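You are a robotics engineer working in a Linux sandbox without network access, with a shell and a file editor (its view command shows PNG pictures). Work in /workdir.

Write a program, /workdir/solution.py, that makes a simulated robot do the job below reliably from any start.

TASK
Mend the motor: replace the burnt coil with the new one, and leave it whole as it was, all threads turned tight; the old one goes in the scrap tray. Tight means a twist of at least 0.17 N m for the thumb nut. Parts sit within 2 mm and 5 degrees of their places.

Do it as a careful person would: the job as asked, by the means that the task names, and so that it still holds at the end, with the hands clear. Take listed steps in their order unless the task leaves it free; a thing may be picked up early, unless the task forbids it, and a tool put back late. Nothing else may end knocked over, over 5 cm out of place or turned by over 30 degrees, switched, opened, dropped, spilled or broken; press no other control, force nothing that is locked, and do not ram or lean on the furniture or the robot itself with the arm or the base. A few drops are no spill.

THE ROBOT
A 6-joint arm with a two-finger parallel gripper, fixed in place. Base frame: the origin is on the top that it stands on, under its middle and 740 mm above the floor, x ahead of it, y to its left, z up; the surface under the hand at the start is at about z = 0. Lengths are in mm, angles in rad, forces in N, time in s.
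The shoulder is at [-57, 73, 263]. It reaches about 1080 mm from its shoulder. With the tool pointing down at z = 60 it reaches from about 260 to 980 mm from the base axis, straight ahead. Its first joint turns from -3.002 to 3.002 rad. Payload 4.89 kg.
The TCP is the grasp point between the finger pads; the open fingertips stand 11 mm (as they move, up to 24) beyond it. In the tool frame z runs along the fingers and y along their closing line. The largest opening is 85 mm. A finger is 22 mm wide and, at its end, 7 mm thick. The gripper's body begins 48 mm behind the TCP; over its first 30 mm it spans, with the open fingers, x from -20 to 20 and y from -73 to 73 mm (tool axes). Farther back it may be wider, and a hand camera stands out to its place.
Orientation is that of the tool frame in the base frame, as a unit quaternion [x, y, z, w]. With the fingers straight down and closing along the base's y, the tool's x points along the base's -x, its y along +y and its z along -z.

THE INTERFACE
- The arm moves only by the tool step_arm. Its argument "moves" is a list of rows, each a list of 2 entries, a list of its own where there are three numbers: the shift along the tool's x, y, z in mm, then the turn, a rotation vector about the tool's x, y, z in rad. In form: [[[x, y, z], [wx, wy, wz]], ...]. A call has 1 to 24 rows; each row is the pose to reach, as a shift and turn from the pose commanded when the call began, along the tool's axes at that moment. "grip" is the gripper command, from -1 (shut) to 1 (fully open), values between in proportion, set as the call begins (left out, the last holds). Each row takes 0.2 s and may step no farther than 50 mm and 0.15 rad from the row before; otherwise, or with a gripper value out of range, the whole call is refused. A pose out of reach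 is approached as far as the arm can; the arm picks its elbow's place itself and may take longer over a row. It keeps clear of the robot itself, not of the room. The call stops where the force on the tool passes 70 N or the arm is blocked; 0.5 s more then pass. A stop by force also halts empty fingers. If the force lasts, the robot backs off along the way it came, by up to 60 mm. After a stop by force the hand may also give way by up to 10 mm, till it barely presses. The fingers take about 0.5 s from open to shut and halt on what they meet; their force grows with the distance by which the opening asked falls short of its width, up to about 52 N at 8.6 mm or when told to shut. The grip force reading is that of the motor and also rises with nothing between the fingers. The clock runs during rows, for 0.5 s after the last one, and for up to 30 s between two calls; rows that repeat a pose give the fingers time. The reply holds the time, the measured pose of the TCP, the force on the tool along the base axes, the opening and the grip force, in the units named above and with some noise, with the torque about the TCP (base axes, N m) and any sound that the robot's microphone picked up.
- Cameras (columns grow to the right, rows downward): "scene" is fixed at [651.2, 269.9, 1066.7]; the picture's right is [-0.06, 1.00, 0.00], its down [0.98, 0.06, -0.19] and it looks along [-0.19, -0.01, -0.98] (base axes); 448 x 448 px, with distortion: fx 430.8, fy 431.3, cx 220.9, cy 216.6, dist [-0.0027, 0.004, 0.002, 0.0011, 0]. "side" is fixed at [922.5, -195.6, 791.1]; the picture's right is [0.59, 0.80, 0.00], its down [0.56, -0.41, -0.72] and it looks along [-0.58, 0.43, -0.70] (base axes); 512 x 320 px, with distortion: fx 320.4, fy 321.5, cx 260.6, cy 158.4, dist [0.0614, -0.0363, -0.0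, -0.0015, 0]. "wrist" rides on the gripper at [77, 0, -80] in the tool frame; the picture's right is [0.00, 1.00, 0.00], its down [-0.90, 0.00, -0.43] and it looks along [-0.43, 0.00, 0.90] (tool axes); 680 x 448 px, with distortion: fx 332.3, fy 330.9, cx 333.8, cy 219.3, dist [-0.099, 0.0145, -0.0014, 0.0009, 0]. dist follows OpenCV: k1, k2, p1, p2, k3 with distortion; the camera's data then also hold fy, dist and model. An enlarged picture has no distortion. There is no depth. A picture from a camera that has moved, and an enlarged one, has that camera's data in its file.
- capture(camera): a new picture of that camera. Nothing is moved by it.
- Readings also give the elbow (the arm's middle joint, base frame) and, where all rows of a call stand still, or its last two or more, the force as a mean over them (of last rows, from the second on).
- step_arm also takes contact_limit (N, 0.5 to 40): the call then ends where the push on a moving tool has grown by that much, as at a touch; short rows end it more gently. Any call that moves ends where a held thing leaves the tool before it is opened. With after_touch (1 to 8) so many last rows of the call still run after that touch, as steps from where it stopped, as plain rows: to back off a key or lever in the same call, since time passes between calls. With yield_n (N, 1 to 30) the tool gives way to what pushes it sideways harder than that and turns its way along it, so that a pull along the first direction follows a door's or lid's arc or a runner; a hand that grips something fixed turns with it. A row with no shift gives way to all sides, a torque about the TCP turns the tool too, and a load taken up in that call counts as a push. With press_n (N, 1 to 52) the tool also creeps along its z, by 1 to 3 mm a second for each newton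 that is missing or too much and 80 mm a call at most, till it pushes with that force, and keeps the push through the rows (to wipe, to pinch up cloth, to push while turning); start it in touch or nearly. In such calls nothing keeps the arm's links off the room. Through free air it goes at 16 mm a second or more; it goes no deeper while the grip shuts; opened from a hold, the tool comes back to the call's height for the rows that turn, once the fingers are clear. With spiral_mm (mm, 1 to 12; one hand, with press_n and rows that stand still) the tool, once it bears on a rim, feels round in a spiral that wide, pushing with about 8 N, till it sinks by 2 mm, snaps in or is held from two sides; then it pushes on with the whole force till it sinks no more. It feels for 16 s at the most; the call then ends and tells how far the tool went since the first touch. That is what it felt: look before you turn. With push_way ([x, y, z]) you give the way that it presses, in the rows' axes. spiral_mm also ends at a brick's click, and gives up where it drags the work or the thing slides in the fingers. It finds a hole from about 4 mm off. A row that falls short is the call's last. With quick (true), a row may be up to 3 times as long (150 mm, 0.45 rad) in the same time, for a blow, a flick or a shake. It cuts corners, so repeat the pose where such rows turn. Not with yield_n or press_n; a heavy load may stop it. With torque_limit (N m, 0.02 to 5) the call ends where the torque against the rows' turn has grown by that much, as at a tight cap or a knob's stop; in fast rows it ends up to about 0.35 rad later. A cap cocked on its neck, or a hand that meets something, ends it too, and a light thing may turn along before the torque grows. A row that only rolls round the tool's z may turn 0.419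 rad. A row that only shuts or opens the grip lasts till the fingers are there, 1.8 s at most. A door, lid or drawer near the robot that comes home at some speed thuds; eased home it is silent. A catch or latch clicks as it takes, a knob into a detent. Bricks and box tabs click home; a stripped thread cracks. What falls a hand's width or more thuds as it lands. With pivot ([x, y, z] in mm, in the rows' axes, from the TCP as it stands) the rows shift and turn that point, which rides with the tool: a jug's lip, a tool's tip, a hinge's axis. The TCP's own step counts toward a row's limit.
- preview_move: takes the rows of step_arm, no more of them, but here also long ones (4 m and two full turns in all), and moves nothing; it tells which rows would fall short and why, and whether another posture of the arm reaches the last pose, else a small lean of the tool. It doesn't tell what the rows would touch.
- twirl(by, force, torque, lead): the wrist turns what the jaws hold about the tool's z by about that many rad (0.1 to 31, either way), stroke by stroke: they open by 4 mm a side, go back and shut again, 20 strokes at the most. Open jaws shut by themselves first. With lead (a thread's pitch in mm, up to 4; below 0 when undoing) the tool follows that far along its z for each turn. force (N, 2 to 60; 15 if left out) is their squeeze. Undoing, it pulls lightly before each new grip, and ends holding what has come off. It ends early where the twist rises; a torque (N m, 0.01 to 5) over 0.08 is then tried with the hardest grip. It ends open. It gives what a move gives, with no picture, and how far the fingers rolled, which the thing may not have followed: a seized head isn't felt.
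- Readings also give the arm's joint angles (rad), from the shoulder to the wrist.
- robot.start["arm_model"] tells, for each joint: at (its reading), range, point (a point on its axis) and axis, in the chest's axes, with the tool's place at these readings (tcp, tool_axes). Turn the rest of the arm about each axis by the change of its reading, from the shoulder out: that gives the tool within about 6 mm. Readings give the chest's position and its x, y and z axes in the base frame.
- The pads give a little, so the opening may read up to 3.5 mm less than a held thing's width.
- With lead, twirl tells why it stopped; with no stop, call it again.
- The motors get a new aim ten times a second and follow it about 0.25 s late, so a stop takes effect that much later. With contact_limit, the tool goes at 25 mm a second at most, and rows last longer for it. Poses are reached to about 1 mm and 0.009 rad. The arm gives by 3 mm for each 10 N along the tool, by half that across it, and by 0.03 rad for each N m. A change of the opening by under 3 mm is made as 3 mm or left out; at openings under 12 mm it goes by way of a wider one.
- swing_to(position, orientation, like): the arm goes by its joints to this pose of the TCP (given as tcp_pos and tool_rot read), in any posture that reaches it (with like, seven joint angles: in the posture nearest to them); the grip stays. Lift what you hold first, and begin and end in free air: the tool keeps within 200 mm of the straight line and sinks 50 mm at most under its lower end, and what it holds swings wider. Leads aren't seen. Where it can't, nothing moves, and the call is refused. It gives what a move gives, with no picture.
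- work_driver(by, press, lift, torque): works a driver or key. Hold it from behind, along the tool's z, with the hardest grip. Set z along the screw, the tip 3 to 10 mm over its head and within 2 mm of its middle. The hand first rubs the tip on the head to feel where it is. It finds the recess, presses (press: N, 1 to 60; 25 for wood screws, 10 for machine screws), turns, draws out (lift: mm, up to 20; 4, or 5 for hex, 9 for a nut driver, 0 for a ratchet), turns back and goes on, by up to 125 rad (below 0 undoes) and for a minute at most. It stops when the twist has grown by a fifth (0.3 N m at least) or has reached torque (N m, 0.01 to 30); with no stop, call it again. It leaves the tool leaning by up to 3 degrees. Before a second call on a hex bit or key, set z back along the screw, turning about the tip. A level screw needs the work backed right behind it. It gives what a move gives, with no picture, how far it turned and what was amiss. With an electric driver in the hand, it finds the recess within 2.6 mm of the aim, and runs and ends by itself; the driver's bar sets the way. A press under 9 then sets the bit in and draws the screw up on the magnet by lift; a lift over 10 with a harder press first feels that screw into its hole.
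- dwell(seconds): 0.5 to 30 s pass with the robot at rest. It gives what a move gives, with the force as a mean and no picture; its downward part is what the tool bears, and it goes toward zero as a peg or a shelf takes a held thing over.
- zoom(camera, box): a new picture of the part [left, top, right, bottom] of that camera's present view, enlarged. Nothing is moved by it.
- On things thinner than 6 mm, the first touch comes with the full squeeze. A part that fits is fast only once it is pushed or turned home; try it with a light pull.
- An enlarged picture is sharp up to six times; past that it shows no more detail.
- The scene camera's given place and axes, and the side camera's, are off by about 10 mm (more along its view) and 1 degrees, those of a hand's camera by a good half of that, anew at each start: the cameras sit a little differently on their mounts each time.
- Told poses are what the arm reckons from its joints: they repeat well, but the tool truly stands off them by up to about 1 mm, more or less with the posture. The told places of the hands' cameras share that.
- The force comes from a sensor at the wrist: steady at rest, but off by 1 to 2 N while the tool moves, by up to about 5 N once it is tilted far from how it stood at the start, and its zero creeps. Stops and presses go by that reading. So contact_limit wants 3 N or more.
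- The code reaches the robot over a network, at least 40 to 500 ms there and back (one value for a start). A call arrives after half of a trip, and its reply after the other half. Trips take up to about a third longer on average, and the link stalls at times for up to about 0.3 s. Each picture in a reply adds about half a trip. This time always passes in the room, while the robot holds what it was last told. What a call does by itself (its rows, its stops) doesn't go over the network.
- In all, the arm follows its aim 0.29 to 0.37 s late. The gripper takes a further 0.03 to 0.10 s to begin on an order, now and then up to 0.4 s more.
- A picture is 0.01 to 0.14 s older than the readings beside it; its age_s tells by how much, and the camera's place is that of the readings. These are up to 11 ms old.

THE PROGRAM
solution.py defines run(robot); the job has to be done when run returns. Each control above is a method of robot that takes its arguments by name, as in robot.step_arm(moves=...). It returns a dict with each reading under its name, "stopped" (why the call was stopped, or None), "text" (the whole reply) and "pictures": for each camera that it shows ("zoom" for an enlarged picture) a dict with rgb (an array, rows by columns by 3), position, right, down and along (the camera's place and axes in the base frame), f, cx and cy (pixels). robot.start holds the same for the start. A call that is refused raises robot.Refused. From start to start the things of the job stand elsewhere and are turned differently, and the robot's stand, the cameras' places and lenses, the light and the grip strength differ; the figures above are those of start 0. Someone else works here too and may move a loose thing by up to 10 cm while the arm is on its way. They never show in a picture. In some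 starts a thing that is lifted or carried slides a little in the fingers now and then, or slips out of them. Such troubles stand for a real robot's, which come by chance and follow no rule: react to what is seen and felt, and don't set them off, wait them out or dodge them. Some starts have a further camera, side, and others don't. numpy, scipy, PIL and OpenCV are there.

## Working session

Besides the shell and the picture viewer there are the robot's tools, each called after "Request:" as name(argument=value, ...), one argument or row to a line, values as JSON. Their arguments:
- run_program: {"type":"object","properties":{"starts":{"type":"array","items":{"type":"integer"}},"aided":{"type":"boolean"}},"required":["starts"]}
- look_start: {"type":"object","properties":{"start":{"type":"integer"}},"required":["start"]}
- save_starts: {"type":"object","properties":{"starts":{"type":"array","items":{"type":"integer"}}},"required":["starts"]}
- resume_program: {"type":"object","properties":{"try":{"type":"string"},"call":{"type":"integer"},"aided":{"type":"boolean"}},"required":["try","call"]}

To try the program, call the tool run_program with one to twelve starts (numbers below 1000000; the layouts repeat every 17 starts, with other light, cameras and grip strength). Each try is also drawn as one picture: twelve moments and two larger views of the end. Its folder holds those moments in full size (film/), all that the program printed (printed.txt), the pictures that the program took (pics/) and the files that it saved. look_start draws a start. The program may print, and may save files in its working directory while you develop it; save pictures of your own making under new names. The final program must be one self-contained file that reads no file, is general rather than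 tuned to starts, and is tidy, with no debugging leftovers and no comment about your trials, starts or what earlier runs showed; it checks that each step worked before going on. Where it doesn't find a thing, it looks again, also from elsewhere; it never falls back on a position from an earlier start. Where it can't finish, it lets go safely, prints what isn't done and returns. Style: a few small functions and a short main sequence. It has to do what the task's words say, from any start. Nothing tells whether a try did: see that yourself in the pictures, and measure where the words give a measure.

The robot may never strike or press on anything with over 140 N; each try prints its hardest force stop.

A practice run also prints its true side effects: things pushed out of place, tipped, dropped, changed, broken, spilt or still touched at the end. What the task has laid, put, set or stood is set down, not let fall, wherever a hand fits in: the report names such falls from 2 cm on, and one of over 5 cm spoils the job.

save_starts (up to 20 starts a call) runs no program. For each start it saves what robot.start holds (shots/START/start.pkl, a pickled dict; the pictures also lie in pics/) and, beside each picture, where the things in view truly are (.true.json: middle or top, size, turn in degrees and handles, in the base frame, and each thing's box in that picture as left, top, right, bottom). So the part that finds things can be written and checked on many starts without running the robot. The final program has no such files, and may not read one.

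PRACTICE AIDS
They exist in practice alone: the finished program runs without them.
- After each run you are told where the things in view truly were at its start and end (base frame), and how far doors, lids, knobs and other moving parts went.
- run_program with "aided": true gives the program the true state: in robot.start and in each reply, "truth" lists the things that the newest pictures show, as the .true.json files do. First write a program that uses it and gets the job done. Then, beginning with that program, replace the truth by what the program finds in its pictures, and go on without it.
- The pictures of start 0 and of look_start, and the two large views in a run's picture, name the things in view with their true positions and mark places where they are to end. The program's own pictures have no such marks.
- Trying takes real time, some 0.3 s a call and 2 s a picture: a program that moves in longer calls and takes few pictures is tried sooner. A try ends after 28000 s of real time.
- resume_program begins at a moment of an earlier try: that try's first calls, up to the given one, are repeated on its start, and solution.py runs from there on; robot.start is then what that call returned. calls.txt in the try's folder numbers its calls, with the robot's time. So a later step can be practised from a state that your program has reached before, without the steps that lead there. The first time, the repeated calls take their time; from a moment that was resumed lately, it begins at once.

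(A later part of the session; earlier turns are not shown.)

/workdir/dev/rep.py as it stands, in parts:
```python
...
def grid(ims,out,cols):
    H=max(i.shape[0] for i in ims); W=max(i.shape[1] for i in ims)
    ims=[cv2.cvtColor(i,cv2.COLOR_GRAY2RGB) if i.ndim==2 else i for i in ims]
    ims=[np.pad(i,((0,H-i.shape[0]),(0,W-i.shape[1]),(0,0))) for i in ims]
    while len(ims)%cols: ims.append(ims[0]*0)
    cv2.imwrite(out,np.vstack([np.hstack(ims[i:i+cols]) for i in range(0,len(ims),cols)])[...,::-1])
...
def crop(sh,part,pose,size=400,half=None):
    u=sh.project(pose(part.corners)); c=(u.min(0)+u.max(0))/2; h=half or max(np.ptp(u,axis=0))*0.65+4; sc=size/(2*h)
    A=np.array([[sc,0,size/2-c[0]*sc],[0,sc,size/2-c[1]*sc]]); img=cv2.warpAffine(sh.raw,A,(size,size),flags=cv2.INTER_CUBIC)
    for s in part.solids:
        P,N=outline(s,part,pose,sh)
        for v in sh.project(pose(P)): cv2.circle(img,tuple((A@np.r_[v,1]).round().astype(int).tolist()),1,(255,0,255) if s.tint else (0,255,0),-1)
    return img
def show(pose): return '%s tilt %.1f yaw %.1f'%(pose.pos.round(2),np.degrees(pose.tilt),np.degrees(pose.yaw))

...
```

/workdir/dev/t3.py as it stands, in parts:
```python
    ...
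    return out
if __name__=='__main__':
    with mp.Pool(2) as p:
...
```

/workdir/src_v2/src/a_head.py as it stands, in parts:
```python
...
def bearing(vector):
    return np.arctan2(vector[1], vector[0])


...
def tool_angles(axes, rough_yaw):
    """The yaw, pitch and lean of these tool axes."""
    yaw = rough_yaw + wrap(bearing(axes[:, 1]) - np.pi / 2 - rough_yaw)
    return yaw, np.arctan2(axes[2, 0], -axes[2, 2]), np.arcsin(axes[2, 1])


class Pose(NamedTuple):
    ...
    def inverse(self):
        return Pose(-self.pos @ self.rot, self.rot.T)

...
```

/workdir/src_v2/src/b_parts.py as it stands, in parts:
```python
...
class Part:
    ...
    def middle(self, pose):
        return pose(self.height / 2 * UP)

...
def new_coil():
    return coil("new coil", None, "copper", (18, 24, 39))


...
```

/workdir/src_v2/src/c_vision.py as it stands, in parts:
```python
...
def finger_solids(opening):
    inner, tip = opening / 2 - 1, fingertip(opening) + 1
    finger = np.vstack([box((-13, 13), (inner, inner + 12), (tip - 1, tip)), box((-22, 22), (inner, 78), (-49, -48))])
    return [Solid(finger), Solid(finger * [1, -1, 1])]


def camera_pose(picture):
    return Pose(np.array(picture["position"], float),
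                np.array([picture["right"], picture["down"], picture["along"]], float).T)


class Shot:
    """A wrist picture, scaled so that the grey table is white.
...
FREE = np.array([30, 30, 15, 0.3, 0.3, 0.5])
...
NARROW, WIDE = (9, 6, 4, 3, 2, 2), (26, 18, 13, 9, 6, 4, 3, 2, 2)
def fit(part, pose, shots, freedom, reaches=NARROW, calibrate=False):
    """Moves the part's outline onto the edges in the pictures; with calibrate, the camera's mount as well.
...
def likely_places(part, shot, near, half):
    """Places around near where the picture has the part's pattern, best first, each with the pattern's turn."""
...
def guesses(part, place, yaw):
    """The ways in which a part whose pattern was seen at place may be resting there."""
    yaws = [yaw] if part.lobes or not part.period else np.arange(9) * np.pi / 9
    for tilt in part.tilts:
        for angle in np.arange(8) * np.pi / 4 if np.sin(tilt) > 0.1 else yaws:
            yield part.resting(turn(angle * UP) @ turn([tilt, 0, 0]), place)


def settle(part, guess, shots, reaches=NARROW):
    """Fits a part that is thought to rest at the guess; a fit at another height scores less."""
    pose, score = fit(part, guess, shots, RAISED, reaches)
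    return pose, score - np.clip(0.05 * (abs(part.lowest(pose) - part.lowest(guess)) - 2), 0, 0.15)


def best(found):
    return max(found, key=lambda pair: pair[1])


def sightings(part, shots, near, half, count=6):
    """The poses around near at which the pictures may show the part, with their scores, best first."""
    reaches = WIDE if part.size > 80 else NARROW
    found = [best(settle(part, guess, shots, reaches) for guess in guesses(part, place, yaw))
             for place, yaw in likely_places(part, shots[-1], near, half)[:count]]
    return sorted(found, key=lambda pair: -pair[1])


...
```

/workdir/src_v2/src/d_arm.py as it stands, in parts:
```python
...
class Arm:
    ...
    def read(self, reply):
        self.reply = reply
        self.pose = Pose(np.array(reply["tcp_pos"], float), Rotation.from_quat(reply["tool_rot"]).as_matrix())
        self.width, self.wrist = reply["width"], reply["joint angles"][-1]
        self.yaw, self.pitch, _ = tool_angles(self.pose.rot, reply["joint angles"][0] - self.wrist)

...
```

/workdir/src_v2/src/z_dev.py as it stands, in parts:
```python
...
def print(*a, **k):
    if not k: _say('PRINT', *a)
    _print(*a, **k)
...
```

```bash
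cd /workdir; cat src/f_job.py; cat src/z_dev.py; cat dev/rep.py; cat dev/t4.py
```

```text
# ---------------------------------------------------------------- the job

LOOSE = 34.0        # the opening at which the fingers turn freely between a nut and the shaft
FACET = np.pi / 4   # the turn from one flat of a nut to the next
SNUG = 0.07         # N m: the twist at which a nut bears,
TIGHT = 0.2         # at which it is tight, with a margin,
FIRM = 0.42         # and at which it is turned no further
TRIES = 12          # how often a step is attempted


def locate_motor(bench):
    """Finds the motor by its propeller. Two opposite views cancel the error of the camera's mount."""
    arm, part = bench.arm, bench.propeller
    for shot, middle, half in bench.wide_views(part):
        for pose, score in sightings(part, [shot], level(middle, PROPELLER_SEAT), half, count=3)[:1]:
            if score < 0.4:
                continue
            shots = [bench.view(part, pose.pos, 300, yaw) for yaw in (np.pi / 2, -np.pi / 2)]
            seat = level(pose.pos, PROPELLER_SEAT)
            seen = [view for s in shots for view, _ in sightings(part, [s], seat, 40, count=1)] or [pose]
            pose = upright(level(np.mean([view.pos for view in seen], 0), PROPELLER_SEAT), seen[0].yaw)
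            pose, score = fit(part, pose, shots, FLAT, (30, 22, 16, 12, 9, 6, 4, 3, 2, 2), calibrate=True)
            if score > 0.8:
                part.home, part.pose, part.mounted = pose, pose, True
                bench.motor = upright(level(pose.pos))
                return
            arm.mount[:] = 0
    raise Mishap("the motor was not found")


def measure_motor(bench):
    """Measures the motor, and the camera's mount with it, on the cover's holes and nuts."""
    part, place = shut_cover(), level(bench.motor.pos, COVER_SEAT)
    shots = [bench.view(part, place + [0, side, 0], height, yaw) for side, height, yaw in
             ((-70, 270, 0.0), (70, 270, 0.0), (0, CLEAR, np.pi / 2), (0, CLEAR, -np.pi / 2))]
    pose, _ = best(fit(part, upright(place, yaw), shots[:2], FLAT) for yaw in np.arange(-6, 6) * np.pi / 12)
    pose, score = fit(part, upright(place, wrap(pose.yaw, np.pi)), shots, FLAT, (9, 6, 5, 4, 3, 2, 2), calibrate=True)
    if score < 0.7:
        raise Mishap("the motor's cover was not made out")
    motor = bench.motor = upright(level(pose.pos), pose.yaw)
    seats = {bench.cover: COVER_SEAT * UP, bench.old_coil: COIL_SEAT * UP, bench.new_coil: COIL_SEAT * UP,
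             bench.nuts[0]: (-STUD, 0, NUT_SEAT), bench.nuts[1]: (STUD, 0, NUT_SEAT)}
    for part, seat in seats.items():
        part.home = motor @ upright(seat)
        if part is not bench.new_coil:
            part.pose, part.mounted = part.home, True
    bench.propeller.home = upright(motor(PROPELLER_SEAT * UP), bench.propeller.home.yaw)


def straddle(bench, part, foot, skew=0.0):
    """Brings the open fingers down round a part on the motor whose foot is at this height."""
    arm, pos, yaw = bench.arm, level(part.home.pos, foot + part.grip.height), bench.motor.yaw + skew
    arm.travel(pos + 30 * UP, yaw, opening=part.grip.width + PLAY)
    bench.descend(part, pos, yaw)


def is_fast(arm):
    """Tries the gripped part with a light pull; one that is loose stays lifted."""
    start = arm.aim.pos
    held = arm.move(start + 6 * UP, stride=1, contact_limit=5)
    if held:
        arm.move(start)
    return held


def stroke(arm, nut, angle):
    """Takes a new grip on a nut and turns it by this angle; tells whether it met resistance."""
    if abs(arm.wrist + angle) > WRIST_END + 0.01:
        arm.jaws(LOOSE)
        arm.roll(-np.copysign(WRIST_END, angle) - arm.wrist)
    arm.shut(nut)
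    if angle > 0:
        return arm.roll(angle, screw=True, torque_limit=0.15)
    return arm.roll(angle, screw=arm.aim.pos[2] < THREAD_TOP + nut.grip.height, torque_limit=0.7)


def unscrew(arm, nut):
    for _ in range(14):
        stroke(arm, nut, -2 * WRIST_END)
        if arm.aim.pos[2] > THREAD_TOP + nut.grip.height - 0.6 and not is_fast(arm):
            return
    raise Mishap("a thumb nut does not come off")


def take(bench, part):
    """Gets a part into the fingers, off its shaft or stud or from where it lies."""
    arm, pose = bench.arm, part.pose if part.mounted else bench.find(part)
    if apart(pose.pos, part.home.pos) > 5 or pose.tilt > 0.15:
        return bench.pick_up(part, pose)
    straddle(bench, part, pose.pos[2])
    if part in bench.nuts:
        unscrew(arm, part)
        pose = upright(arm.pose.pos - part.grip.height * UP)
    bench.close_on(part, pose, part.grip)
    part.mounted = False
    arm.rise(bench.height_for((STUD_TOP if part in bench.nuts else SHAFT_TOP) + 12, 0), stride=6)


def fetch(bench, part):
    """Gets a part into the fingers in line with the tool, standing it up first if need be."""
    for _ in range(5):
        take(bench, part)
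        if abs(bench.slant) < 0.1:
            return
        bench.park()
    raise Mishap(f"the {part.name} could not be stood up")


def remove(bench, part):
    bench.map_table()
    take(bench, part)
    bench.park()


def is_scrapped(bench, lean):
    """Whether the burnt coil stands or lies in the tray, leaning by no more than this."""
    tray, coil = bench.find(bench.tray), bench.find(bench.old_coil)
    inside = tray.inverse()(bench.old_coil.middle(coil))
    return all(abs(inside) < (55, 40, 38)) and abs(wrap(coil.tilt, np.pi / 2)) <= lean


def scrap_old_coil(bench, lean):
    coil = bench.old_coil
    if not coil.mounted and is_scrapped(bench, lean):
        return
    place = level(bench.find(bench.tray).pos, TRAY_FLOOR)
    fetch(bench, coil)
    bench.carry(place, 0.0)
    bench.set_down(place, 0.0, 0.0)
    if not is_scrapped(bench, lean):
        raise Mishap("the burnt coil is not in the scrap tray")


def aligning_yaw(arm):
    """The tool's yaw at which the held part is turned as it belongs in the motor."""
    part = arm.load
    if not part.period:
        return part.home.yaw
    yaw = wrap(part.home.yaw - Pose(ZERO, tool_axes(0) @ arm.hold.rot).yaw)
    return yaw if abs(yaw) < 1.8 else wrap(yaw, part.period)


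def insert(bench, part, top, seat):
    """Fetches a part and lowers it over the shaft or stud that ends at the height top, till its foot is at seat."""
    arm, foot = bench.arm, part.home.pos
    bench.map_table()
    fetch(bench, part)
    bench.carry(foot, aligning_yaw(arm))
    if part.period:
        bench.review_hold()
    yaw, pitch = aligning_yaw(arm), -bench.slant if abs(bench.slant) > 0.02 else 0.0
    arm.move(bench.tool_for(level(foot, top + 10), yaw, pitch), yaw, pitch)
    for _ in range(4):
        arm.move(bench.tool_for(level(foot, seat - 2), yaw, pitch), yaw, pitch, stride=2, contact_limit=6)
        if (arm.pose @ arm.hold).pos[2] < seat + 2:
            return
        arm.step([STILL] * 3, press_n=6, spiral_mm=4)
        foot = (arm.pose @ arm.hold).pos
    if foot[2] > seat + 4.5:
        raise Mishap(f"the {part.name} does not go into its place")


def is_seated(part, pose):
    off = part.home.inverse() @ pose
    turned = abs(wrap(off.yaw, part.period)) if part.period else 0.0
    return apart(off.pos, ZERO) < 2.5 and off.pos[2] < 3 and off.tilt < 0.08 and turned < 0.06


def confirm_seated(bench, part):
    """Lets go of a part on the motor and sees that it sits in its place."""
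    home = part.home
    bench.arm.let_go()
    pose = bench.examine(part, home) or bench.examine(part, home, np.pi / 2)
    if not (pose and is_seated(part, pose)):
        part.pose = pose or part.pose
        raise Mishap(f"the {part.name} does not sit in its place")
    part.pose, part.mounted = home, True


def refit(bench, part):
    insert(bench, part, SHAFT_TOP, part.home.pos[2])
    confirm_seated(bench, part)


def fit_nut(bench, nut):
    """Starts a nut on its stud and runs it down to just short of the cover."""
    arm = bench.arm
    if nut.mounted:
        return
    insert(bench, nut, STUD_TOP, THREAD_TOP)
    arm.load, nut.pose = None, upright(level(nut.home.pos, THREAD_TOP))
    first = WRIST_END - arm.wrist
    arm.roll(first, screw=True)
    arm.jaws(LOOSE)
    arm.move(level(nut.home.pos, THREAD_TOP + nut.grip.height - 0.4))
    stroke(arm, nut, 2 * WRIST_END)
    if not is_fast(arm):
        arm.jaws(LOOSE)
        raise Mishap("a thumb nut has not taken its thread")
    nut.pose, nut.mounted = nut.home, True
    for angle in np.full(5, (34 - first - 2 * WRIST_END) / 5):
        if stroke(arm, nut, angle):
            break
    arm.jaws(LOOSE)
    arm.roll(-arm.wrist)


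def run_down(bench, nut):
    """Turns a nut on till it bears on the cover."""
    straddle(bench, nut, NUT_SEAT)
    for _ in range(4):
        if "torque asked for" in str(bench.arm.twirl(by=16, lead=PITCH, force=25, torque=SNUG)["stopped"]):
            return
    raise Mishap("a thumb nut does not come down")


def tighten(bench, nut, goal):
    """Turns a nut on by small steps till the wrist feels this twist, or the fingers begin to ride off its flats.
    Single readings flutter, so the twist is a mean. Tells that twist, and how far the nut turned."""
    arm = bench.arm
    straddle(bench, nut, NUT_SEAT, wrap(nut.pose.yaw - bench.motor.yaw, FACET))
    zero, first, readings = arm.reply["ft_torque"][2], arm.yaw, []
    arm.shut(nut)
    narrowest, flats = arm.width, arm.yaw
    for count in range(80):
        arm.step([(ZERO, 0.025 * UP)] * 2)
        readings.append(arm.reply["ft_torque"][2] - zero)
        twist = np.mean(readings[-8:])
        if arm.width < narrowest + 0.2:
            narrowest, flats = min(narrowest, arm.width), arm.yaw
        if count > 3 and twist > (TIGHT if arm.width > narrowest + 0.6 else goal):
            break
    arm.jaws(LOOSE)
    nut.pose = upright(nut.home.pos, flats)
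    return twist, first - flats


def tighten_nuts(bench):
    """A nut that comes down alone tips the cover, so both are eased again and then tightened by turns.
    The parts under them settle, so that goes on for some rounds, and till neither gives any more."""
    for nut, ease in zip(bench.nuts, (0.8, 0.5)):
        run_down(bench, nut)
        stroke(bench.arm, nut, -ease)
        bench.arm.jaws(LOOSE)
    for count, goal in enumerate((2 * SNUG, TIGHT, *[FIRM] * 7)):
        twists, turns = zip(*[tighten(bench, nut, goal) for nut in bench.nuts])
        if count > 3 and min(twists) > TIGHT and max(turns) < 0.15:
            break
    if min(twists) < TIGHT:
        raise Mishap("the thumb nuts do not come tight")
    print(f"The thumb nuts took a twist of {twists[0]:.2f} and {twists[1]:.2f} N m.")


def press_home(bench, part):
    """Presses on top of a part with the shut fingers, ever harder; tells whether it snapped in."""
    arm, top = bench.arm, level(part.home.pos, part.home.pos[2] + part.height + fingertip(0))
    arm.rise(top[2] + 12)
    arm.jaws(0)
    arm.move(top - 3 * UP, stride=1.5, contact_limit=4)
    for force in (25, 38, 52):
        arm.step([STILL] * 8, press_n=force)
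        snapped = "snap" in arm.reply["text"]
        if snapped:
            break
    arm.rise(top[2] + 15)
    return snapped


def fit_propeller(bench):
    arm, part = bench.arm, bench.propeller
    insert(bench, part, SHAFT_TOP, PROPELLER_SEAT + 1.5)
    arm.let_go()
    if not press_home(bench, part):
        straddle(bench, part, PROPELLER_SEAT)
        arm.shut(part)
        if not is_fast(arm):
            raise Mishap("the propeller has not snapped onto the shaft")
    confirm_seated(bench, part)


def tidy_up(bench):
    """After a mishap: backs out, and sets down whatever is still held."""
    arm = bench.arm
    if arm.load:
        if apart(arm.pose.pos, bench.motor.pos) < 70:
            arm.rise(bench.height_for(SHAFT_TOP + 12, arm.pitch), stride=6)
        bench.park()
    else:
        arm.jaws(max(arm.width + 10, LOOSE))
        arm.step([(-back * UP, ZERO) for back in (10, 20, 30, 40, 40)])
        arm.move(level(arm.aim.pos, max(arm.aim.pos[2], CLEAR)), arm.yaw, stride=20)


def attempt(bench, step, *args):
    """Does a step, and again after a mishap; tells whether it got done."""
    for count in range(TRIES):
        try:
            if count:
                tidy_up(bench)
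            step(bench, *args)
            return True
        except (Mishap, bench.arm.robot.Refused) as mishap:
            print(f"Trouble: {mishap}.")
    return False


def plan(bench):
    return [("finding the motor", locate_motor),
            ("taking off the propeller", remove, bench.propeller),
            ("measuring the motor", measure_motor),
            *[("taking off a thumb nut", remove, nut) for nut in bench.nuts],
            ("taking off the cover", remove, bench.cover),
            ("scrapping the burnt coil", scrap_old_coil, np.pi / 4),
            ("fitting the new coil", refit, bench.new_coil),
            ("fitting the cover", refit, bench.cover),
            *[("fitting a thumb nut", fit_nut, nut) for nut in bench.nuts],
            ("tightening the thumb nuts", tighten_nuts),
            ("fitting the propeller", fit_propeller),
            ("seeing that the burnt coil rests flat in the tray", scrap_old_coil, 0.15)]


def run(robot):
    bench = Bench(robot)
    steps = plan(bench)
    while steps and attempt(bench, *steps[0][1:]):
        steps.pop(0)
    if steps:
        attempt(bench, tidy_up)
        print("Not done: " + "; ".join(step[0] for step in steps) + ".")
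    else:
        print("The motor is mended.")


# ================= development hooks =================
import pickle, time, functools
np.set_printoptions(suppress=True, precision=2, linewidth=200)
_log = open('log.txt', 'w', buffering=1)
_state = {'t': 0.0, 'calls': 0, 'truth': [], 'bench': None}
def _say(*a): print('%6.1f #%d' % (_state['t'], _state['calls']), *a, file=_log)
_print = print
def print(*a, **k):
    if not k: _say('PRINT', *a)
    _print(*a, **k)
def _show(p): return 'None' if p is None else '%s tilt %.1f yaw %.1f' % (p.pos, np.degrees(p.tilt), np.degrees(p.yaw))
class _Robot:
    def __init__(s, r): s._r = r; s.start = r.start; s.Refused = r.Refused
    def __getattr__(s, name):
        f = getattr(s._r, name)
        def g(**k):
            _state['calls'] += 1
            assert _state['t'] < _state.get('limit', 2000) and _state['calls'] < 3000, 'watchdog'
            r = f(**k)
            _state['t'] = r.get('t', _state['t'])
            if name == 'step_arm':
                heard = [l for l in r['text'].split('\n') if 'heard' in l or 'spiral' in l or 'felt' in l or 'sank' in l]
                _say('   step', len(k['moves']), {a: (round(b, 2) if isinstance(b, float) else b) for a, b in k.items() if a != 'moves'}, r['tcp_pos'], 'j6', r['joint angles'][-1], 'F', r['ft_force'], 'Tz', r['ft_torque'][2], 'w', r['width'], (r['stopped'] or '')[:70], heard or '')
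            if name == 'twirl':
                _say('  twirl', k, r['tcp_pos'], r.get('fingers rolled'), r['stopped'], [l for l in r['text'].split('\n') if 'heard' in l] or '')
            if name in ('capture', 'zoom'):
                _state['truth'] = r.get('truth', []); _state['pic'] = r['pictures']['wrist' if name == 'capture' else 'zoom']
            return r
        return g
def _truth(name):
    return ' | '.join('%s tilt %s yaw %s z %s' % (t.get('centre'), t.get('tilt'), t.get('yaw'), t.get('foot_top_z')) for t in _state['truth'] if name.split()[-1] in t['name'] and (name.split()[-1] != 'coil' or name in t['name']))
_shots = []
_look = Arm.look
def _look2(self, screens=(), **k):
    s = _look(self, screens, **k); s.call = _state['calls']
    names = {id(p.solids): p.name for p in _state['bench'].parts}
    _shots.append(dict(call=s.call, screens=[(tuple(q), names.get(id(so), 'motor')) for q, so in screens], at=k.get('at'), cam={k: v for k, v in _state['pic'].items() if k != 'rgb'}, tool=tuple(self.pose), width=self.width, mount=self.mount.copy(), truth=_state['truth'], load=self.load and self.load.name, hold=self.load and tuple(self.hold)))
    return s
Arm.look = _look2
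_sightings = sightings
def sightings(part, shots, *a, **k):
    r = _sightings(part, shots, *a, **k)
    _say('  sight', part.name, [s.call for s in shots], '; '.join('%s %.2f' % (_show(p), s) for p, s in r[:3]))
    return r
_fit = fit
def fit(*a, **k):
    r = _fit(*a, **k); _state['score'] = r[1]
    if k.get('calibrate'): _say('  calib', _show(r[0]), round(r[1], 2), a[2][0].mount[:3], np.degrees(a[2][0].mount[3:]))
    return r
def _wrap(owner, name, post):
    f = owner[name] if isinstance(owner, dict) else getattr(owner, name)
    @functools.wraps(f)
    def g(*a, **k):
        r = f(*a, **k); post(r, *a); return r
    if isinstance(owner, dict): owner[name] = g
    else: setattr(owner, name, g)
_wrap(Bench, 'examine', lambda r, b, part, *a: _say(' examine', part.name, _show(r), 'mid', r and part.middle(r), 'TRUE', _truth(part.name)))
_wrap(Bench, 'best_grasp', lambda r, b, part, pose, grip: _say(' grasp', part.name, r[0], np.degrees(r[1:])))
_wrap(globals(), 'tighten', lambda r, b, n, g: _say(' tighten', n.home.pos[0].round(), g, np.round(r, 2), 'j6', b.arm.wrist))
_wrap(Bench, 'descend', lambda r, b, *a: r.any() and _say(' descend short', r))
_wrap(Bench, 'set_down', lambda r, b, place, yaw, pitch: _say(' set', place, np.degrees([yaw, pitch])))
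_attempt = attempt
def attempt(bench, step, *args):
    _state['bench'] = bench
    _say('STEP', step.__name__, *[getattr(a, 'name', '') for a in args])
    try: return _attempt(bench, step, *args)
    finally: pickle.dump(_shots, open('shots.pkl', 'wb'))
_run = run
def run(robot):
    try: _run(_Robot(robot))
    except Exception as e:
        import traceback; _say('CRASH', traceback.format_exc()); _print('CRASH', repr(e)[:150]); return
    if _state['bench'] and 'truth' in robot.start:
        arm = _state['bench'].arm; arm.look()
        for n in ('propeller', 'nut', 'cover', 'new coil', 'rotor'): _say('END', n, _truth(n))
import sys,time,glob,pickle; sys.path.insert(0,'/workdir/dev')
exec(''.join(open(f).read() for f in sorted(glob.glob('/workdir/src/[a-f]_*.py'))))
np.set_printoptions(suppress=True, precision=2, linewidth=200)
def grid(ims,out,cols):
    H=max(i.shape[0] for i in ims); W=max(i.shape[1] for i in ims)
    ims=[cv2.cvtColor(i,cv2.COLOR_GRAY2RGB) if i.ndim==2 else i for i in ims]
    ims=[np.pad(i,((0,H-i.shape[0]),(0,W-i.shape[1]),(0,0))) for i in ims]
    while len(ims)%cols: ims.append(ims[0]*0)
    cv2.imwrite(out,np.vstack([np.hstack(ims[i:i+cols]) for i in range(0,len(ims),cols)])[...,::-1])
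SOLIDS={p.name:p.solids for p in (propeller(),thumb_nut(),cover(),new_coil(),burnt_coil(),scrap_tray())}; SOLIDS['motor']=motor_solids()+backdrop_solids()
class Run:
    def __init__(s,name):
        s.dir=glob.glob('/workdir/runs/'+name+('' if name.endswith('/') else '*'))[0] if not name.startswith('/') else name
        s.meta={m['call']:m for m in pickle.load(open(s.dir+'/shots.pkl','rb'))}
        s.files=dict(zip(sorted(s.meta),sorted([f for f in glob.glob(s.dir+'/pics/*_wrist.png')+glob.glob(s.dir+'/pics/*_zoom.png') if '/000_' not in f],key=lambda f:int(f.split('/')[-1].split('_')[0]))))
    def shot(s,c,mount=None,screens=None):
        m=s.meta[c]; p=dict(m['cam']); p['rgb']=cv2.imread(s.files[c])[...,::-1]
        scr=[(Pose(*m['tool']),finger_solids(m['width']))]+(screens if screens is not None else [(Pose(*q),SOLIDS[n]) for q,n in m.get('screens',[])])
        sh=Shot(p,m['mount'].copy() if mount is None else mount,scr,max(1,p['f']/s.meta[min(s.meta)]['cam']['f']*1.08) if m['at'] is not None else 1); sh.tool=Pose(*m['tool']); sh.meta=m; sh.raw=p['rgb']; return sh
def draw(sh,part,pose,img=None,sc=2):
    img=cv2.resize(sh.raw,None,fx=sc,fy=sc,interpolation=cv2.INTER_CUBIC) if img is None else img
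    for s in part.solids:
        P,N=outline(s,part,pose,sh)
        for u in sh.project(pose(P)): cv2.circle(img,tuple(((u+0.5)*sc-0.5).round().astype(int).tolist()),1,(255,0,255) if s.tint else (0,255,0),-1)
    return img
def crop(sh,part,pose,size=400,half=None):
    u=sh.project(pose(part.corners)); c=(u.min(0)+u.max(0))/2; h=half or max(np.ptp(u,axis=0))*0.65+4; sc=size/(2*h)
    A=np.array([[sc,0,size/2-c[0]*sc],[0,sc,size/2-c[1]*sc]]); img=cv2.warpAffine(sh.raw,A,(size,size),flags=cv2.INTER_CUBIC)
    for s in part.solids:
        P,N=outline(s,part,pose,sh)
        for v in sh.project(pose(P)): cv2.circle(img,tuple((A@np.r_[v,1]).round().astype(int).tolist()),1,(255,0,255) if s.tint else (0,255,0),-1)
    return img
def show(pose): return '%s tilt %.1f yaw %.1f'%(pose.pos.round(2),np.degrees(pose.tilt),np.degrees(pose.yaw))

MAKE={'new coil':new_coil,'burnt coil':burnt_coil,'motor cover':cover,'thumb nut':thumb_nut,'fan propeller':propeller,'scrap tray':scrap_tray}
def true_pose(t):
    part=MAKE[t['name']](); y=np.radians(t['yaw'])
    if t['tilt']>5: return None
    c=np.array(t['centre'],float)
    if t['name']=='fan propeller':
        return upright(level(c-turn(y*UP)@np.array([-1.0,14,0]),t['foot_top_z'][0]),y-np.radians(30))
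    return upright(level(c,t['foot_top_z'][0]),y)
def pairs(R):
    cs=sorted(R.meta); k=0
    while k<len(cs)-1:
        a,b=R.meta[cs[k]],R.meta[cs[k+1]]
        if a['at'] is not None and b['at'] is not None and np.allclose(a['at'],b['at']):
            yield cs[k],cs[k+1]; k+=2
        else: k+=1
exec(open('/workdir/dev/rep.py').read())
import json
def load(path, tool, width, screens=(), zoom=1, mount=None):
    p=json.load(open(path+'.json')); p['rgb']=cv2.imread(path+'.png')[...,::-1]
    sh=Shot(p,np.zeros(6) if mount is None else mount,[(tool,finger_solids(width)),*screens],zoom); sh.raw=p['rgb']; return sh
tool=Pose(np.array([300.7,200.2,192.5]),Rotation.from_quat([-0.001,1,-0.001,-0.001]).as_matrix())
sh=load('/workdir/runs/066_start1035/pics/267_wrist',tool,21.6)
part=cover(); g=upright([300.5,200.2,192.5-48])
ims=[draw(sh,part,g,sc=1.3)]
for fr,name in ((FLAT,'flat'),(RAISED,'raised'),(FREE,'free')):
  for re in (WIDE,WIDE[2:]):
    p,s=fit(part,g,[sh],fr,re); print(name,re[0],show(p),round(s,2))
  ims.append(draw(sh,part,p,sc=1.3))
grid(ims,'/tmp/o.png',2)
```

```bash
cd /workdir; ls runs/077_start1058/ ; cat runs/077_start1058/printed.txt | head -40; ls runs/077_start1058/pics | grep png | tr '\n' ' ' | cut -c1-1500; echo; sed -n 205,262p runs/077_start1058/calls.txt | cut -c1-220
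```

```text
calls.txt
film
film.png
pics
printed.txt
solution.py
Trouble: the new coil slipped out of the fingers.
Trouble: the new coil is not where it was.
Trouble: the new coil was not found.
Trouble: the new coil was not found.
Trouble: the new coil is not where it was.
Trouble: the new coil is out of reach.
Trouble: the new coil was not found.
Trouble: the new coil is not where it was.
Trouble: the new coil was not found.
Trouble: the new coil is not where it was.
Trouble: the new coil was not found.
Trouble: the new coil was not found.
Not done: fitting the new coil; fitting the cover; fitting a thumb nut; fitting a thumb nut; tightening the thumb nuts; fitting the propeller; seeing that the burnt coil rests flat in the tray.
000_scene.png 000_side.png 000_wrist.png 002_wrist.png 005_wrist.png 009_wrist.png 011_wrist.png 029_wrist.png 032_wrist.png 034_wrist.png 038_wrist.png 042_wrist.png 100_wrist.png 155_wrist.png 172_wrist.png 174_zoom.png 176_zoom.png 191_zoom.png 194_zoom.png 196_zoom.png 198_zoom.png 200_wrist.png 202_wrist.png 205_zoom.png 207_zoom.png 211_wrist.png 224_wrist.png 226_zoom.png 228_zoom.png 230_wrist.png 233_zoom.png 235_zoom.png 237_wrist.png 240_wrist.png 244_wrist.png 246_zoom.png 248_zoom.png 250_wrist.png 252_zoom.png 254_zoom.png 257_zoom.png 259_zoom.png 273_wrist.png 279_wrist.png 281_zoom.png 284_zoom.png 286_wrist.png 288_zoom.png 290_zoom.png 292_wrist.png 294_zoom.png 296_zoom.png 299_zoom.png 301_zoom.png 304_wrist.png 307_wrist.png 309_zoom.png 311_zoom.png 314_zoom.png 316_zoom.png 318_wrist.png 320_zoom.png 322_zoom.png 324_zoom.png 326_zoom.png 328_wrist.png 330_wrist.png 333_wrist.png 335_zoom.png 337_zoom.png 340_wrist.png 342_zoom.png 344_zoom.png 349_wrist.png 351_zoom.png 354_zoom.png 356_wrist.png 358_wrist.png 360_zoom.png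 362_zoom.png 364_zoom.png 366_zoom.png 369_wrist.png 373_wrist.png 375_zoom.png 377_zoom.png 379_wrist.png 381_zoom.png 383_zoom.png 385_zoom.png 387_zoom.png 389_wrist.png 391_wrist.png 394_wrist.png 396_zoom.png 398_zoom.png 401_wrist.png 403_zoom.png 405_zoom.png 410_wrist.png 412_zoom.png 414_zoom.png 416_wrist.png 419_zoom.png 421_zoom.png 423_wrist.png 425_zoom.png 427_zoom.png 429_zoom.png 431_zoom.png 434_wrist.png 437_wrist

205 398.5 s step_arm
206 398.6 s capture
207 402.4 s step_arm
208 402.5 s zoom
209 404.5 s step_arm
210 404.6 s zoom
211 407.9 s step_arm
212 408.0 s capture
213 412.6 s step_arm
214 412.7 s zoom
215 414.7 s step_arm
216 414.8 s zoom
217 418.5 s step_arm
218 418.6 s zoom
219 419.8 s step_arm
220 419.9 s zoom
221 420.6 s preview_move
222 420.8 s preview_move
223 420.9 s preview_move
224 421.0 s preview_move
225 421.1 s preview_move
226 421.2 s preview_move
227 421.4 s preview_move
228 421.5 s preview_move
229 421.6 s preview_move
230 421.7 s preview_move
231 424.8 s step_arm
232 427.9 s step_arm
233 429.2 s step_arm
234 429.3 s capture
235 430.5 s step_arm
236 432.2 s step_arm
237 433.7 s step_arm
238 435.2 s step_arm
239 438.3 s step_arm
240 438.4 s capture
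241 440.1 s step_arm
242 440.2 s zoom
243 442.4 s step_arm
244 442.5 s zoom
245 445.4 s step_arm
246 445.5 s capture
247 450.7 s step_arm
248 450.8 s zoom
249 452.6 s step_arm
250 452.7 s zoom
251 457.4 s step_arm
252 457.5 s capture
253 461.8 s step_arm
254 462.0 s zoom
255 464.0 s step_arm
256 464.1 s zoom
257 467.8 s step_arm
258 467.9 s zoom
259 469.1 s step_arm
260 469.2 s zoom
261 473.0 s step_arm
262 476.3 s step_arm
```

```bash
cd /workdir; cat runs/077_start1048/printed.txt | head -20; sed -n 205,275p runs/077_start1048/calls.txt | cut -c1-260; cat runs/077_start1058/pics/226_zoom.json
```

```text
Trouble: the cover slipped out of the fingers.
Trouble: the cover slipped out of the fingers.
Trouble: the cover was not found.
Trouble: the cover was not found.
Trouble: the cover was not found.
Trouble: the cover was not found.
Trouble: the cover was not found.
Trouble: the cover was not found.
Trouble: the cover is not where it was.
Trouble: the cover was not found.
Trouble: the cover was not found.
Trouble: the cover was not found.
Trouble: the cover was not found.
Not done: fitting the cover; fitting a thumb nut; fitting a thumb nut; tightening the thumb nuts; fitting the propeller; seeing that the burnt coil rests flat in the tray.
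205 423.8 s step_arm
206 425.4 s step_arm
207 425.4 s zoom
208 427.3 s step_arm
209 427.4 s zoom
210 431.1 s step_arm
211 431.2 s capture
212 432.7 s step_arm
213 432.8 s zoom
214 434.8 s step_arm
215 434.9 s zoom
216 435.7 s preview_move
217 437.5 s step_arm
218 439.1 s step_arm
219 439.1 s capture
220 443.6 s step_arm
221 444.7 s step_arm
222 446.3 s step_arm
223 447.5 s step_arm
224 449.2 s step_arm
225 450.8 s step_arm
226 452.3 s step_arm
227 453.5 s step_arm
228 455.3 s step_arm
229 456.5 s step_arm
230 457.9 s step_arm
231 459.8 s step_arm
232 459.9 s capture
233 462.4 s step_arm
234 462.5 s zoom
235 464.6 s step_arm
236 464.7 s zoom
237 484.8 s step_arm
238 484.9 s capture
239 509.6 s step_arm
240 509.7 s capture
241 533.0 s step_arm
242 533.1 s zoom
243 534.4 s step_arm
244 534.5 s zoom
245 543.7 s step_arm
246 543.8 s zoom
247 545.5 s step_arm
248 545.7 s zoom
249 556.8 s step_arm
250 560.1 s step_arm
251 560.2 s capture
252 584.2 s step_arm
253 587.6 s step_arm
254 587.7 s capture
255 611.2 s step_arm
256 611.2 s zoom
257 612.5 s step_arm
258 612.6 s zoom
259 622.3 s step_arm
260 622.4 s zoom
261 624.5 s step_arm
262 624.6 s zoom
263 636.4 s step_arm
264 636.5 s capture
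265 660.9 s step_arm
266 661.0 s zoom
267 661.2 s zoom
268 671.0 s step_arm
269 671.0 s zoom
270 673.1 s step_arm
271 673.2 s zoom
272 692.0 s step_arm
273 692.0 s capture
274 711.2 s step_arm
275 711.3 s zoom
{"position": [434.1, 299.4, 364.9], "right": [0.0002, 1.0, 0.0], "down": [0.9043, -0.0003, 0.427], "along": [0.427, -0.0, -0.9043], "f": 675.2, "cx": 538.5, "cy": 390.6, "age_s": 0.028}
```

```bash
cd /workdir; cat > dev/t6.py <<'EOF'
exec(open('/workdir/dev/rep.py').read())
import json
D='/workdir/runs/077_start1058/pics/'
p0=json.load(open(D+'000_wrist.json'))
def load(name, width=85, screens=(), mount=None):
    p=json.load(open(D+name+'.json')); p['rgb']=cv2.imread(D+name+'.png')[...,::-1]
    cam=camera_pose(p); ct=Pose(np.array([77,0,-80.]),np.array([[0,1,0],[-0.904,0,-0.427],[-0.427,0,0.904]]).T)
    tool=cam@ct.inverse()
    sh=Shot(p,np.zeros(6) if mount is None else mount,[(tool,finger_solids(width)),*screens],max(1,p['f']/p0['f']) if 'zoom' in name else 1); sh.raw=p['rgb']; sh.tool=tool; return sh
if __name__=='__main__':
    names=['211_wrist','224_wrist','226_zoom','228_zoom','230_wrist','233_zoom','235_zoom','237_wrist','250_wrist','252_zoom','254_zoom','273_wrist']
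    ims=[]
    for n in names:
        s=load(n); print(n,s.tool.pos,np.degrees(tool_angles(s.tool.rot,0)))
        im=s.raw.copy(); cv2.putText(im,n,(5,20),0,0.7,(255,255,0),2); ims.append(im)
    grid(ims,'/tmp/o.png',3)
EOF
python3 dev/t6.py
```

```text
211_wrist [615.15 170.32  99.94] [15.37 -0.09 -0.01]
224_wrist [429.64 100.   340.35] [-0.01 -0.4   0.  ]
226_zoom [511.08 299.39 284.9 ] [-0.01  0.01  0.  ]
228_zoom [511.1  139.25 285.24] [-0.02 -0.01  0.05]
230_wrist [511.2  209.18 340.44] [-0.02 -0.01  0.01]
233_zoom [584.19 420.6  288.92] [ 0.   -0.01  0.  ]
235_zoom [584.52 282.86 289.35] [-0.01 -0.03  0.05]
237_wrist [511.01 208.97 340.1 ] [90.33 -0.21 -0.03]
250_wrist [500.32 -99.69 400.53] [90.21 -0.23 -0.07]
252_zoom [418.43 185.36 286.3 ] [90.21 -0.21 -0.08]
254_zoom [578.17 186.37 285.6 ] [90.26 -0.13  0.13]
273_wrist [273.56 -96.93 121.41] [-74.88  16.76   0.14]
```

View /tmp/o.png

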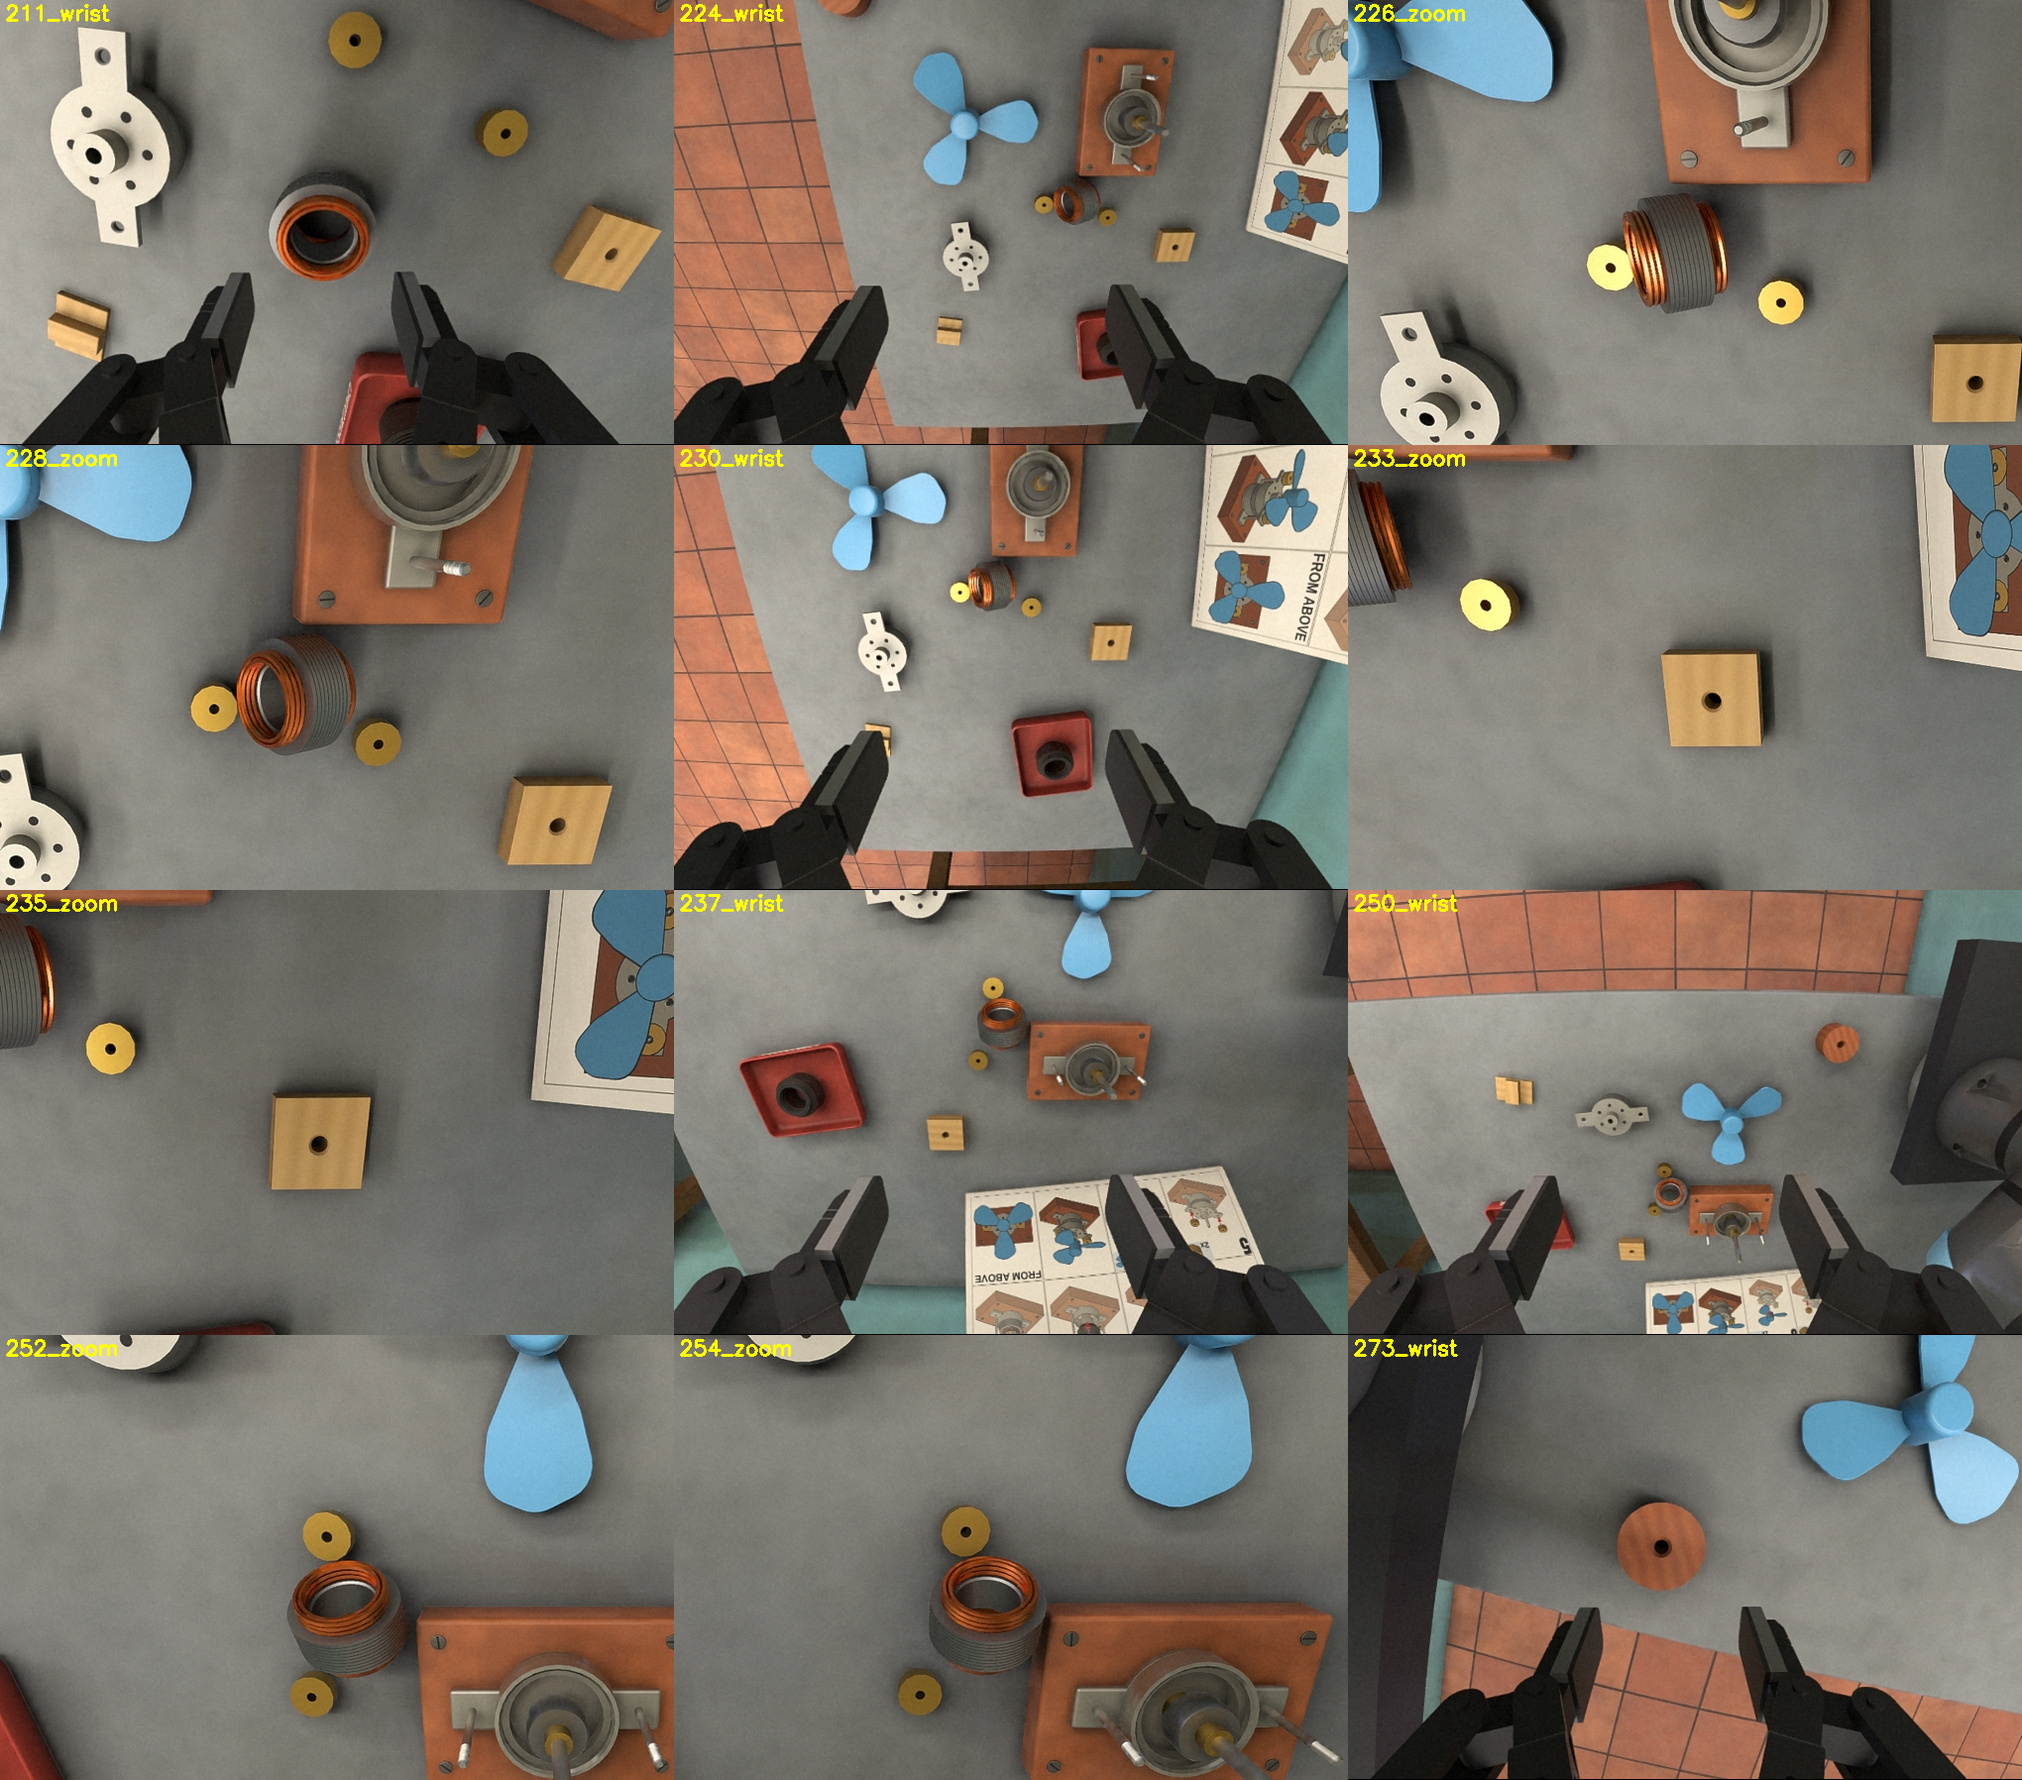

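```bash
cd /workdir; cat > dev/t7.py <<'EOF'
__name__='x'
exec(open('/workdir/dev/t6.py').read())
part=new_coil(); ims=[]
for names,mid in ((('226_zoom','228_zoom'),[511,209,0]),(('252_zoom','254_zoom'),[509,199,0]),(('257_zoom','259_zoom'),[262,-70,0])):
    shots=[load(n) for n in names]; t=time.time()
    print(names, [(p.round(),) for p,_ in likely_places(part,shots[-1],np.array(mid,float),25)])
    found=sightings(part,shots,np.array(mid,float),25,count=2)
    for p,s in found:
        q,s2=fit(part,p,shots,FREE); q3,s3=fit(part,p,shots,FREE,WIDE); print('  ',show(p),part.middle(p),round(s,2),'free',show(q),part.middle(q),round(s2,2),'wide',show(q3),round(s3,2))
    ims+=[crop(sh,part,found[0][0]) for sh in shots]
    if mid[0]>300:
        res=[]
        for g in guesses(part,np.array([509,199,0.]),0):
            q,s=fit(part,g,shots,FREE,WIDE); res.append((q,s)); print('      g',np.degrees(bearing(g.axis)).round(),round(settle(part,g,shots)[1],2),round(settle(part,g,shots,WIDE)[1],2),show(q),part.middle(q),round(s,2))
        ims+=[crop(sh,part,best(res)[0]) for sh in shots]
    print(time.time()-t)
grid(ims,'/tmp/o.png',4)
EOF
python3 dev/t7.py
```

```text
('226_zoom', '228_zoom') [(array([515., 186.,   0.]),), (array([527., 210.,   0.]),), (array([484., 212.,   0.]),), (array([488., 231.,   0.]),), (array([462., 236.,   0.]),), (array([479., 176.,   0.]),)]
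   [496.6  190.7   28.58] tilt 90.0 yaw 96.6 [515.97 192.96  28.58] 0.25 free [498.18 191.72  27.09] tilt 95.5 yaw 94.9 [517.5  193.63  25.22] 0.25 wide [498.67 192.73  28.94] tilt 107.7 yaw 93.4 0.23
   [522.82 228.36  32.02] tilt 90.0 yaw 9.3 [525.97 209.12  32.02] 0.22 free [524.03 228.99  32.86] tilt 92.5 yaw 8.3 [526.91 209.73  31.99] 0.3 wide [517.   210.52  16.3 ] tilt 60.0 yaw -10.3 0.85
      g 0.0 0.34 0.34 [516.66 198.02  -1.64] tilt 10.7 yaw -16.0 [513.27 196.77  17.53] 0.36
      g -90.0 0.29 0.29 [517.04 210.54  16.41] tilt 60.2 yaw -1.0 [517.71 193.64  26.11] 0.85
      g -45.0 0.04 0.08 [503.12 208.98  10.04] tilt 65.4 yaw 37.4 [512.8  194.12  18.15] 0.29
      g -0.0 0.19 0.23 [498.54 192.19  28.8 ] tilt 99.4 yaw 92.3 [517.7  193.94  25.61] 0.27
      g 45.0 0.18 0.1 [497.31 180.71  27.43] tilt 81.9 yaw 121.7 [513.87 190.63  30.17] 0.24
      g 90.0 0.27 0.3 [518.46 175.88  36.26] tilt 119.9 yaw 177.8 [517.77 192.77  26.53] 0.86
      g 135.0 0.04 0.09 [518.58 175.96  35.99] tilt 120.3 yaw -176.0 [517.78 192.79  26.16] 0.89
      g 180.0 0.19 0.23 [539.6  196.92  14.46] tilt 85.3 yaw -79.6 [520.55 193.07  16.07] 0.26
      g -135.0 0.06 0.15 [529.33 202.66  30.03] tilt 98.9 yaw -51.7 [514.24 190.67  27.02] 0.25
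2.0252459049224854
('252_zoom', '254_zoom') [(array([518., 198.,   0.]),), (array([483., 221.,   0.]),), (array([513., 162.,   0.]),), (array([531., 224.,   0.]),), (array([478., 187.,   0.]),), (array([544., 168.,   0.]),)]
   [495.07 205.24  26.84] tilt 90.0 yaw 97.5 [514.41 207.79  26.84] 0.29 free [494.18 203.7   27.32] tilt 89.1 yaw 103.5 [513.15 208.23  27.64] 0.31 wide [493.75 197.89  26.26] tilt 85.8 yaw 118.3 0.3
   [485.32 242.7   26.62] tilt 90.0 yaw -5.7 [483.39 223.3   26.62] 0.08 free [476.59 241.33  39.01] tilt 97.0 yaw 2.1 [477.39 221.99  36.65] 0.16 wide [469.44 247.54  17.96] tilt 96.6 yaw 4.0 0.21
      g 0.0 0.15 0.13 [513.17 226.18  16.08] tilt 61.3 yaw -7.1 [514.12 209.11  25.45] 0.95
      g -90.0 0.04 0.06 [513.86 225.97  -6.88] tilt 99.0 yaw 5.2 [514.92 206.73  -9.92] 0.4
      g -45.0 0.18 0.18 [502.41 219.06  43.75] tilt 132.0 yaw 42.9 [512.37 208.52  30.71] 0.39
      g -0.0 0.08 0.29 [494.26 203.78  27.06] tilt 88.8 yaw 102.8 [513.26 208.15  27.48] 0.32
      g 45.0 0.26 0.24 [492.76 194.97  29.86] tilt 81.1 yaw 124.4 [508.53 206.03  32.88] 0.28
      g 90.0 0.06 0.05 [513.12 185.15  -6.33] tilt 80.9 yaw 179.9 [512.9  204.41  -3.25] 0.36
      g 135.0 0.07 0.19 [529.7  185.9    2.47] tilt 82.6 yaw -150.4 [520.11 202.69   4.98] 0.2
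      g 180.0 0.04 0.3 [532.57 213.42  28.62] tilt 91.8 yaw -74.7 [513.78 208.22  28.01] 0.32
      g -135.0 0.25 0.2 [524.51 218.    36.38] tilt 99.4 yaw -53.5 [508.98 206.64  33.19] 0.27
1.9797632694244385
('257_zoom', '259_zoom') [(array([269., -65.,   0.]),)]
   [272.75 -68.63  12.36] tilt 0.0 yaw 0.1 [272.75 -68.63  31.86] 0.49 free [275.68 -73.43  17.74] tilt 6.1 yaw 4.4 [274.94 -71.49  37.13] 0.63 wide [265.24 -80.98  45.17] tilt 31.7 yaw 2.0 0.36
0.4030780792236328
```

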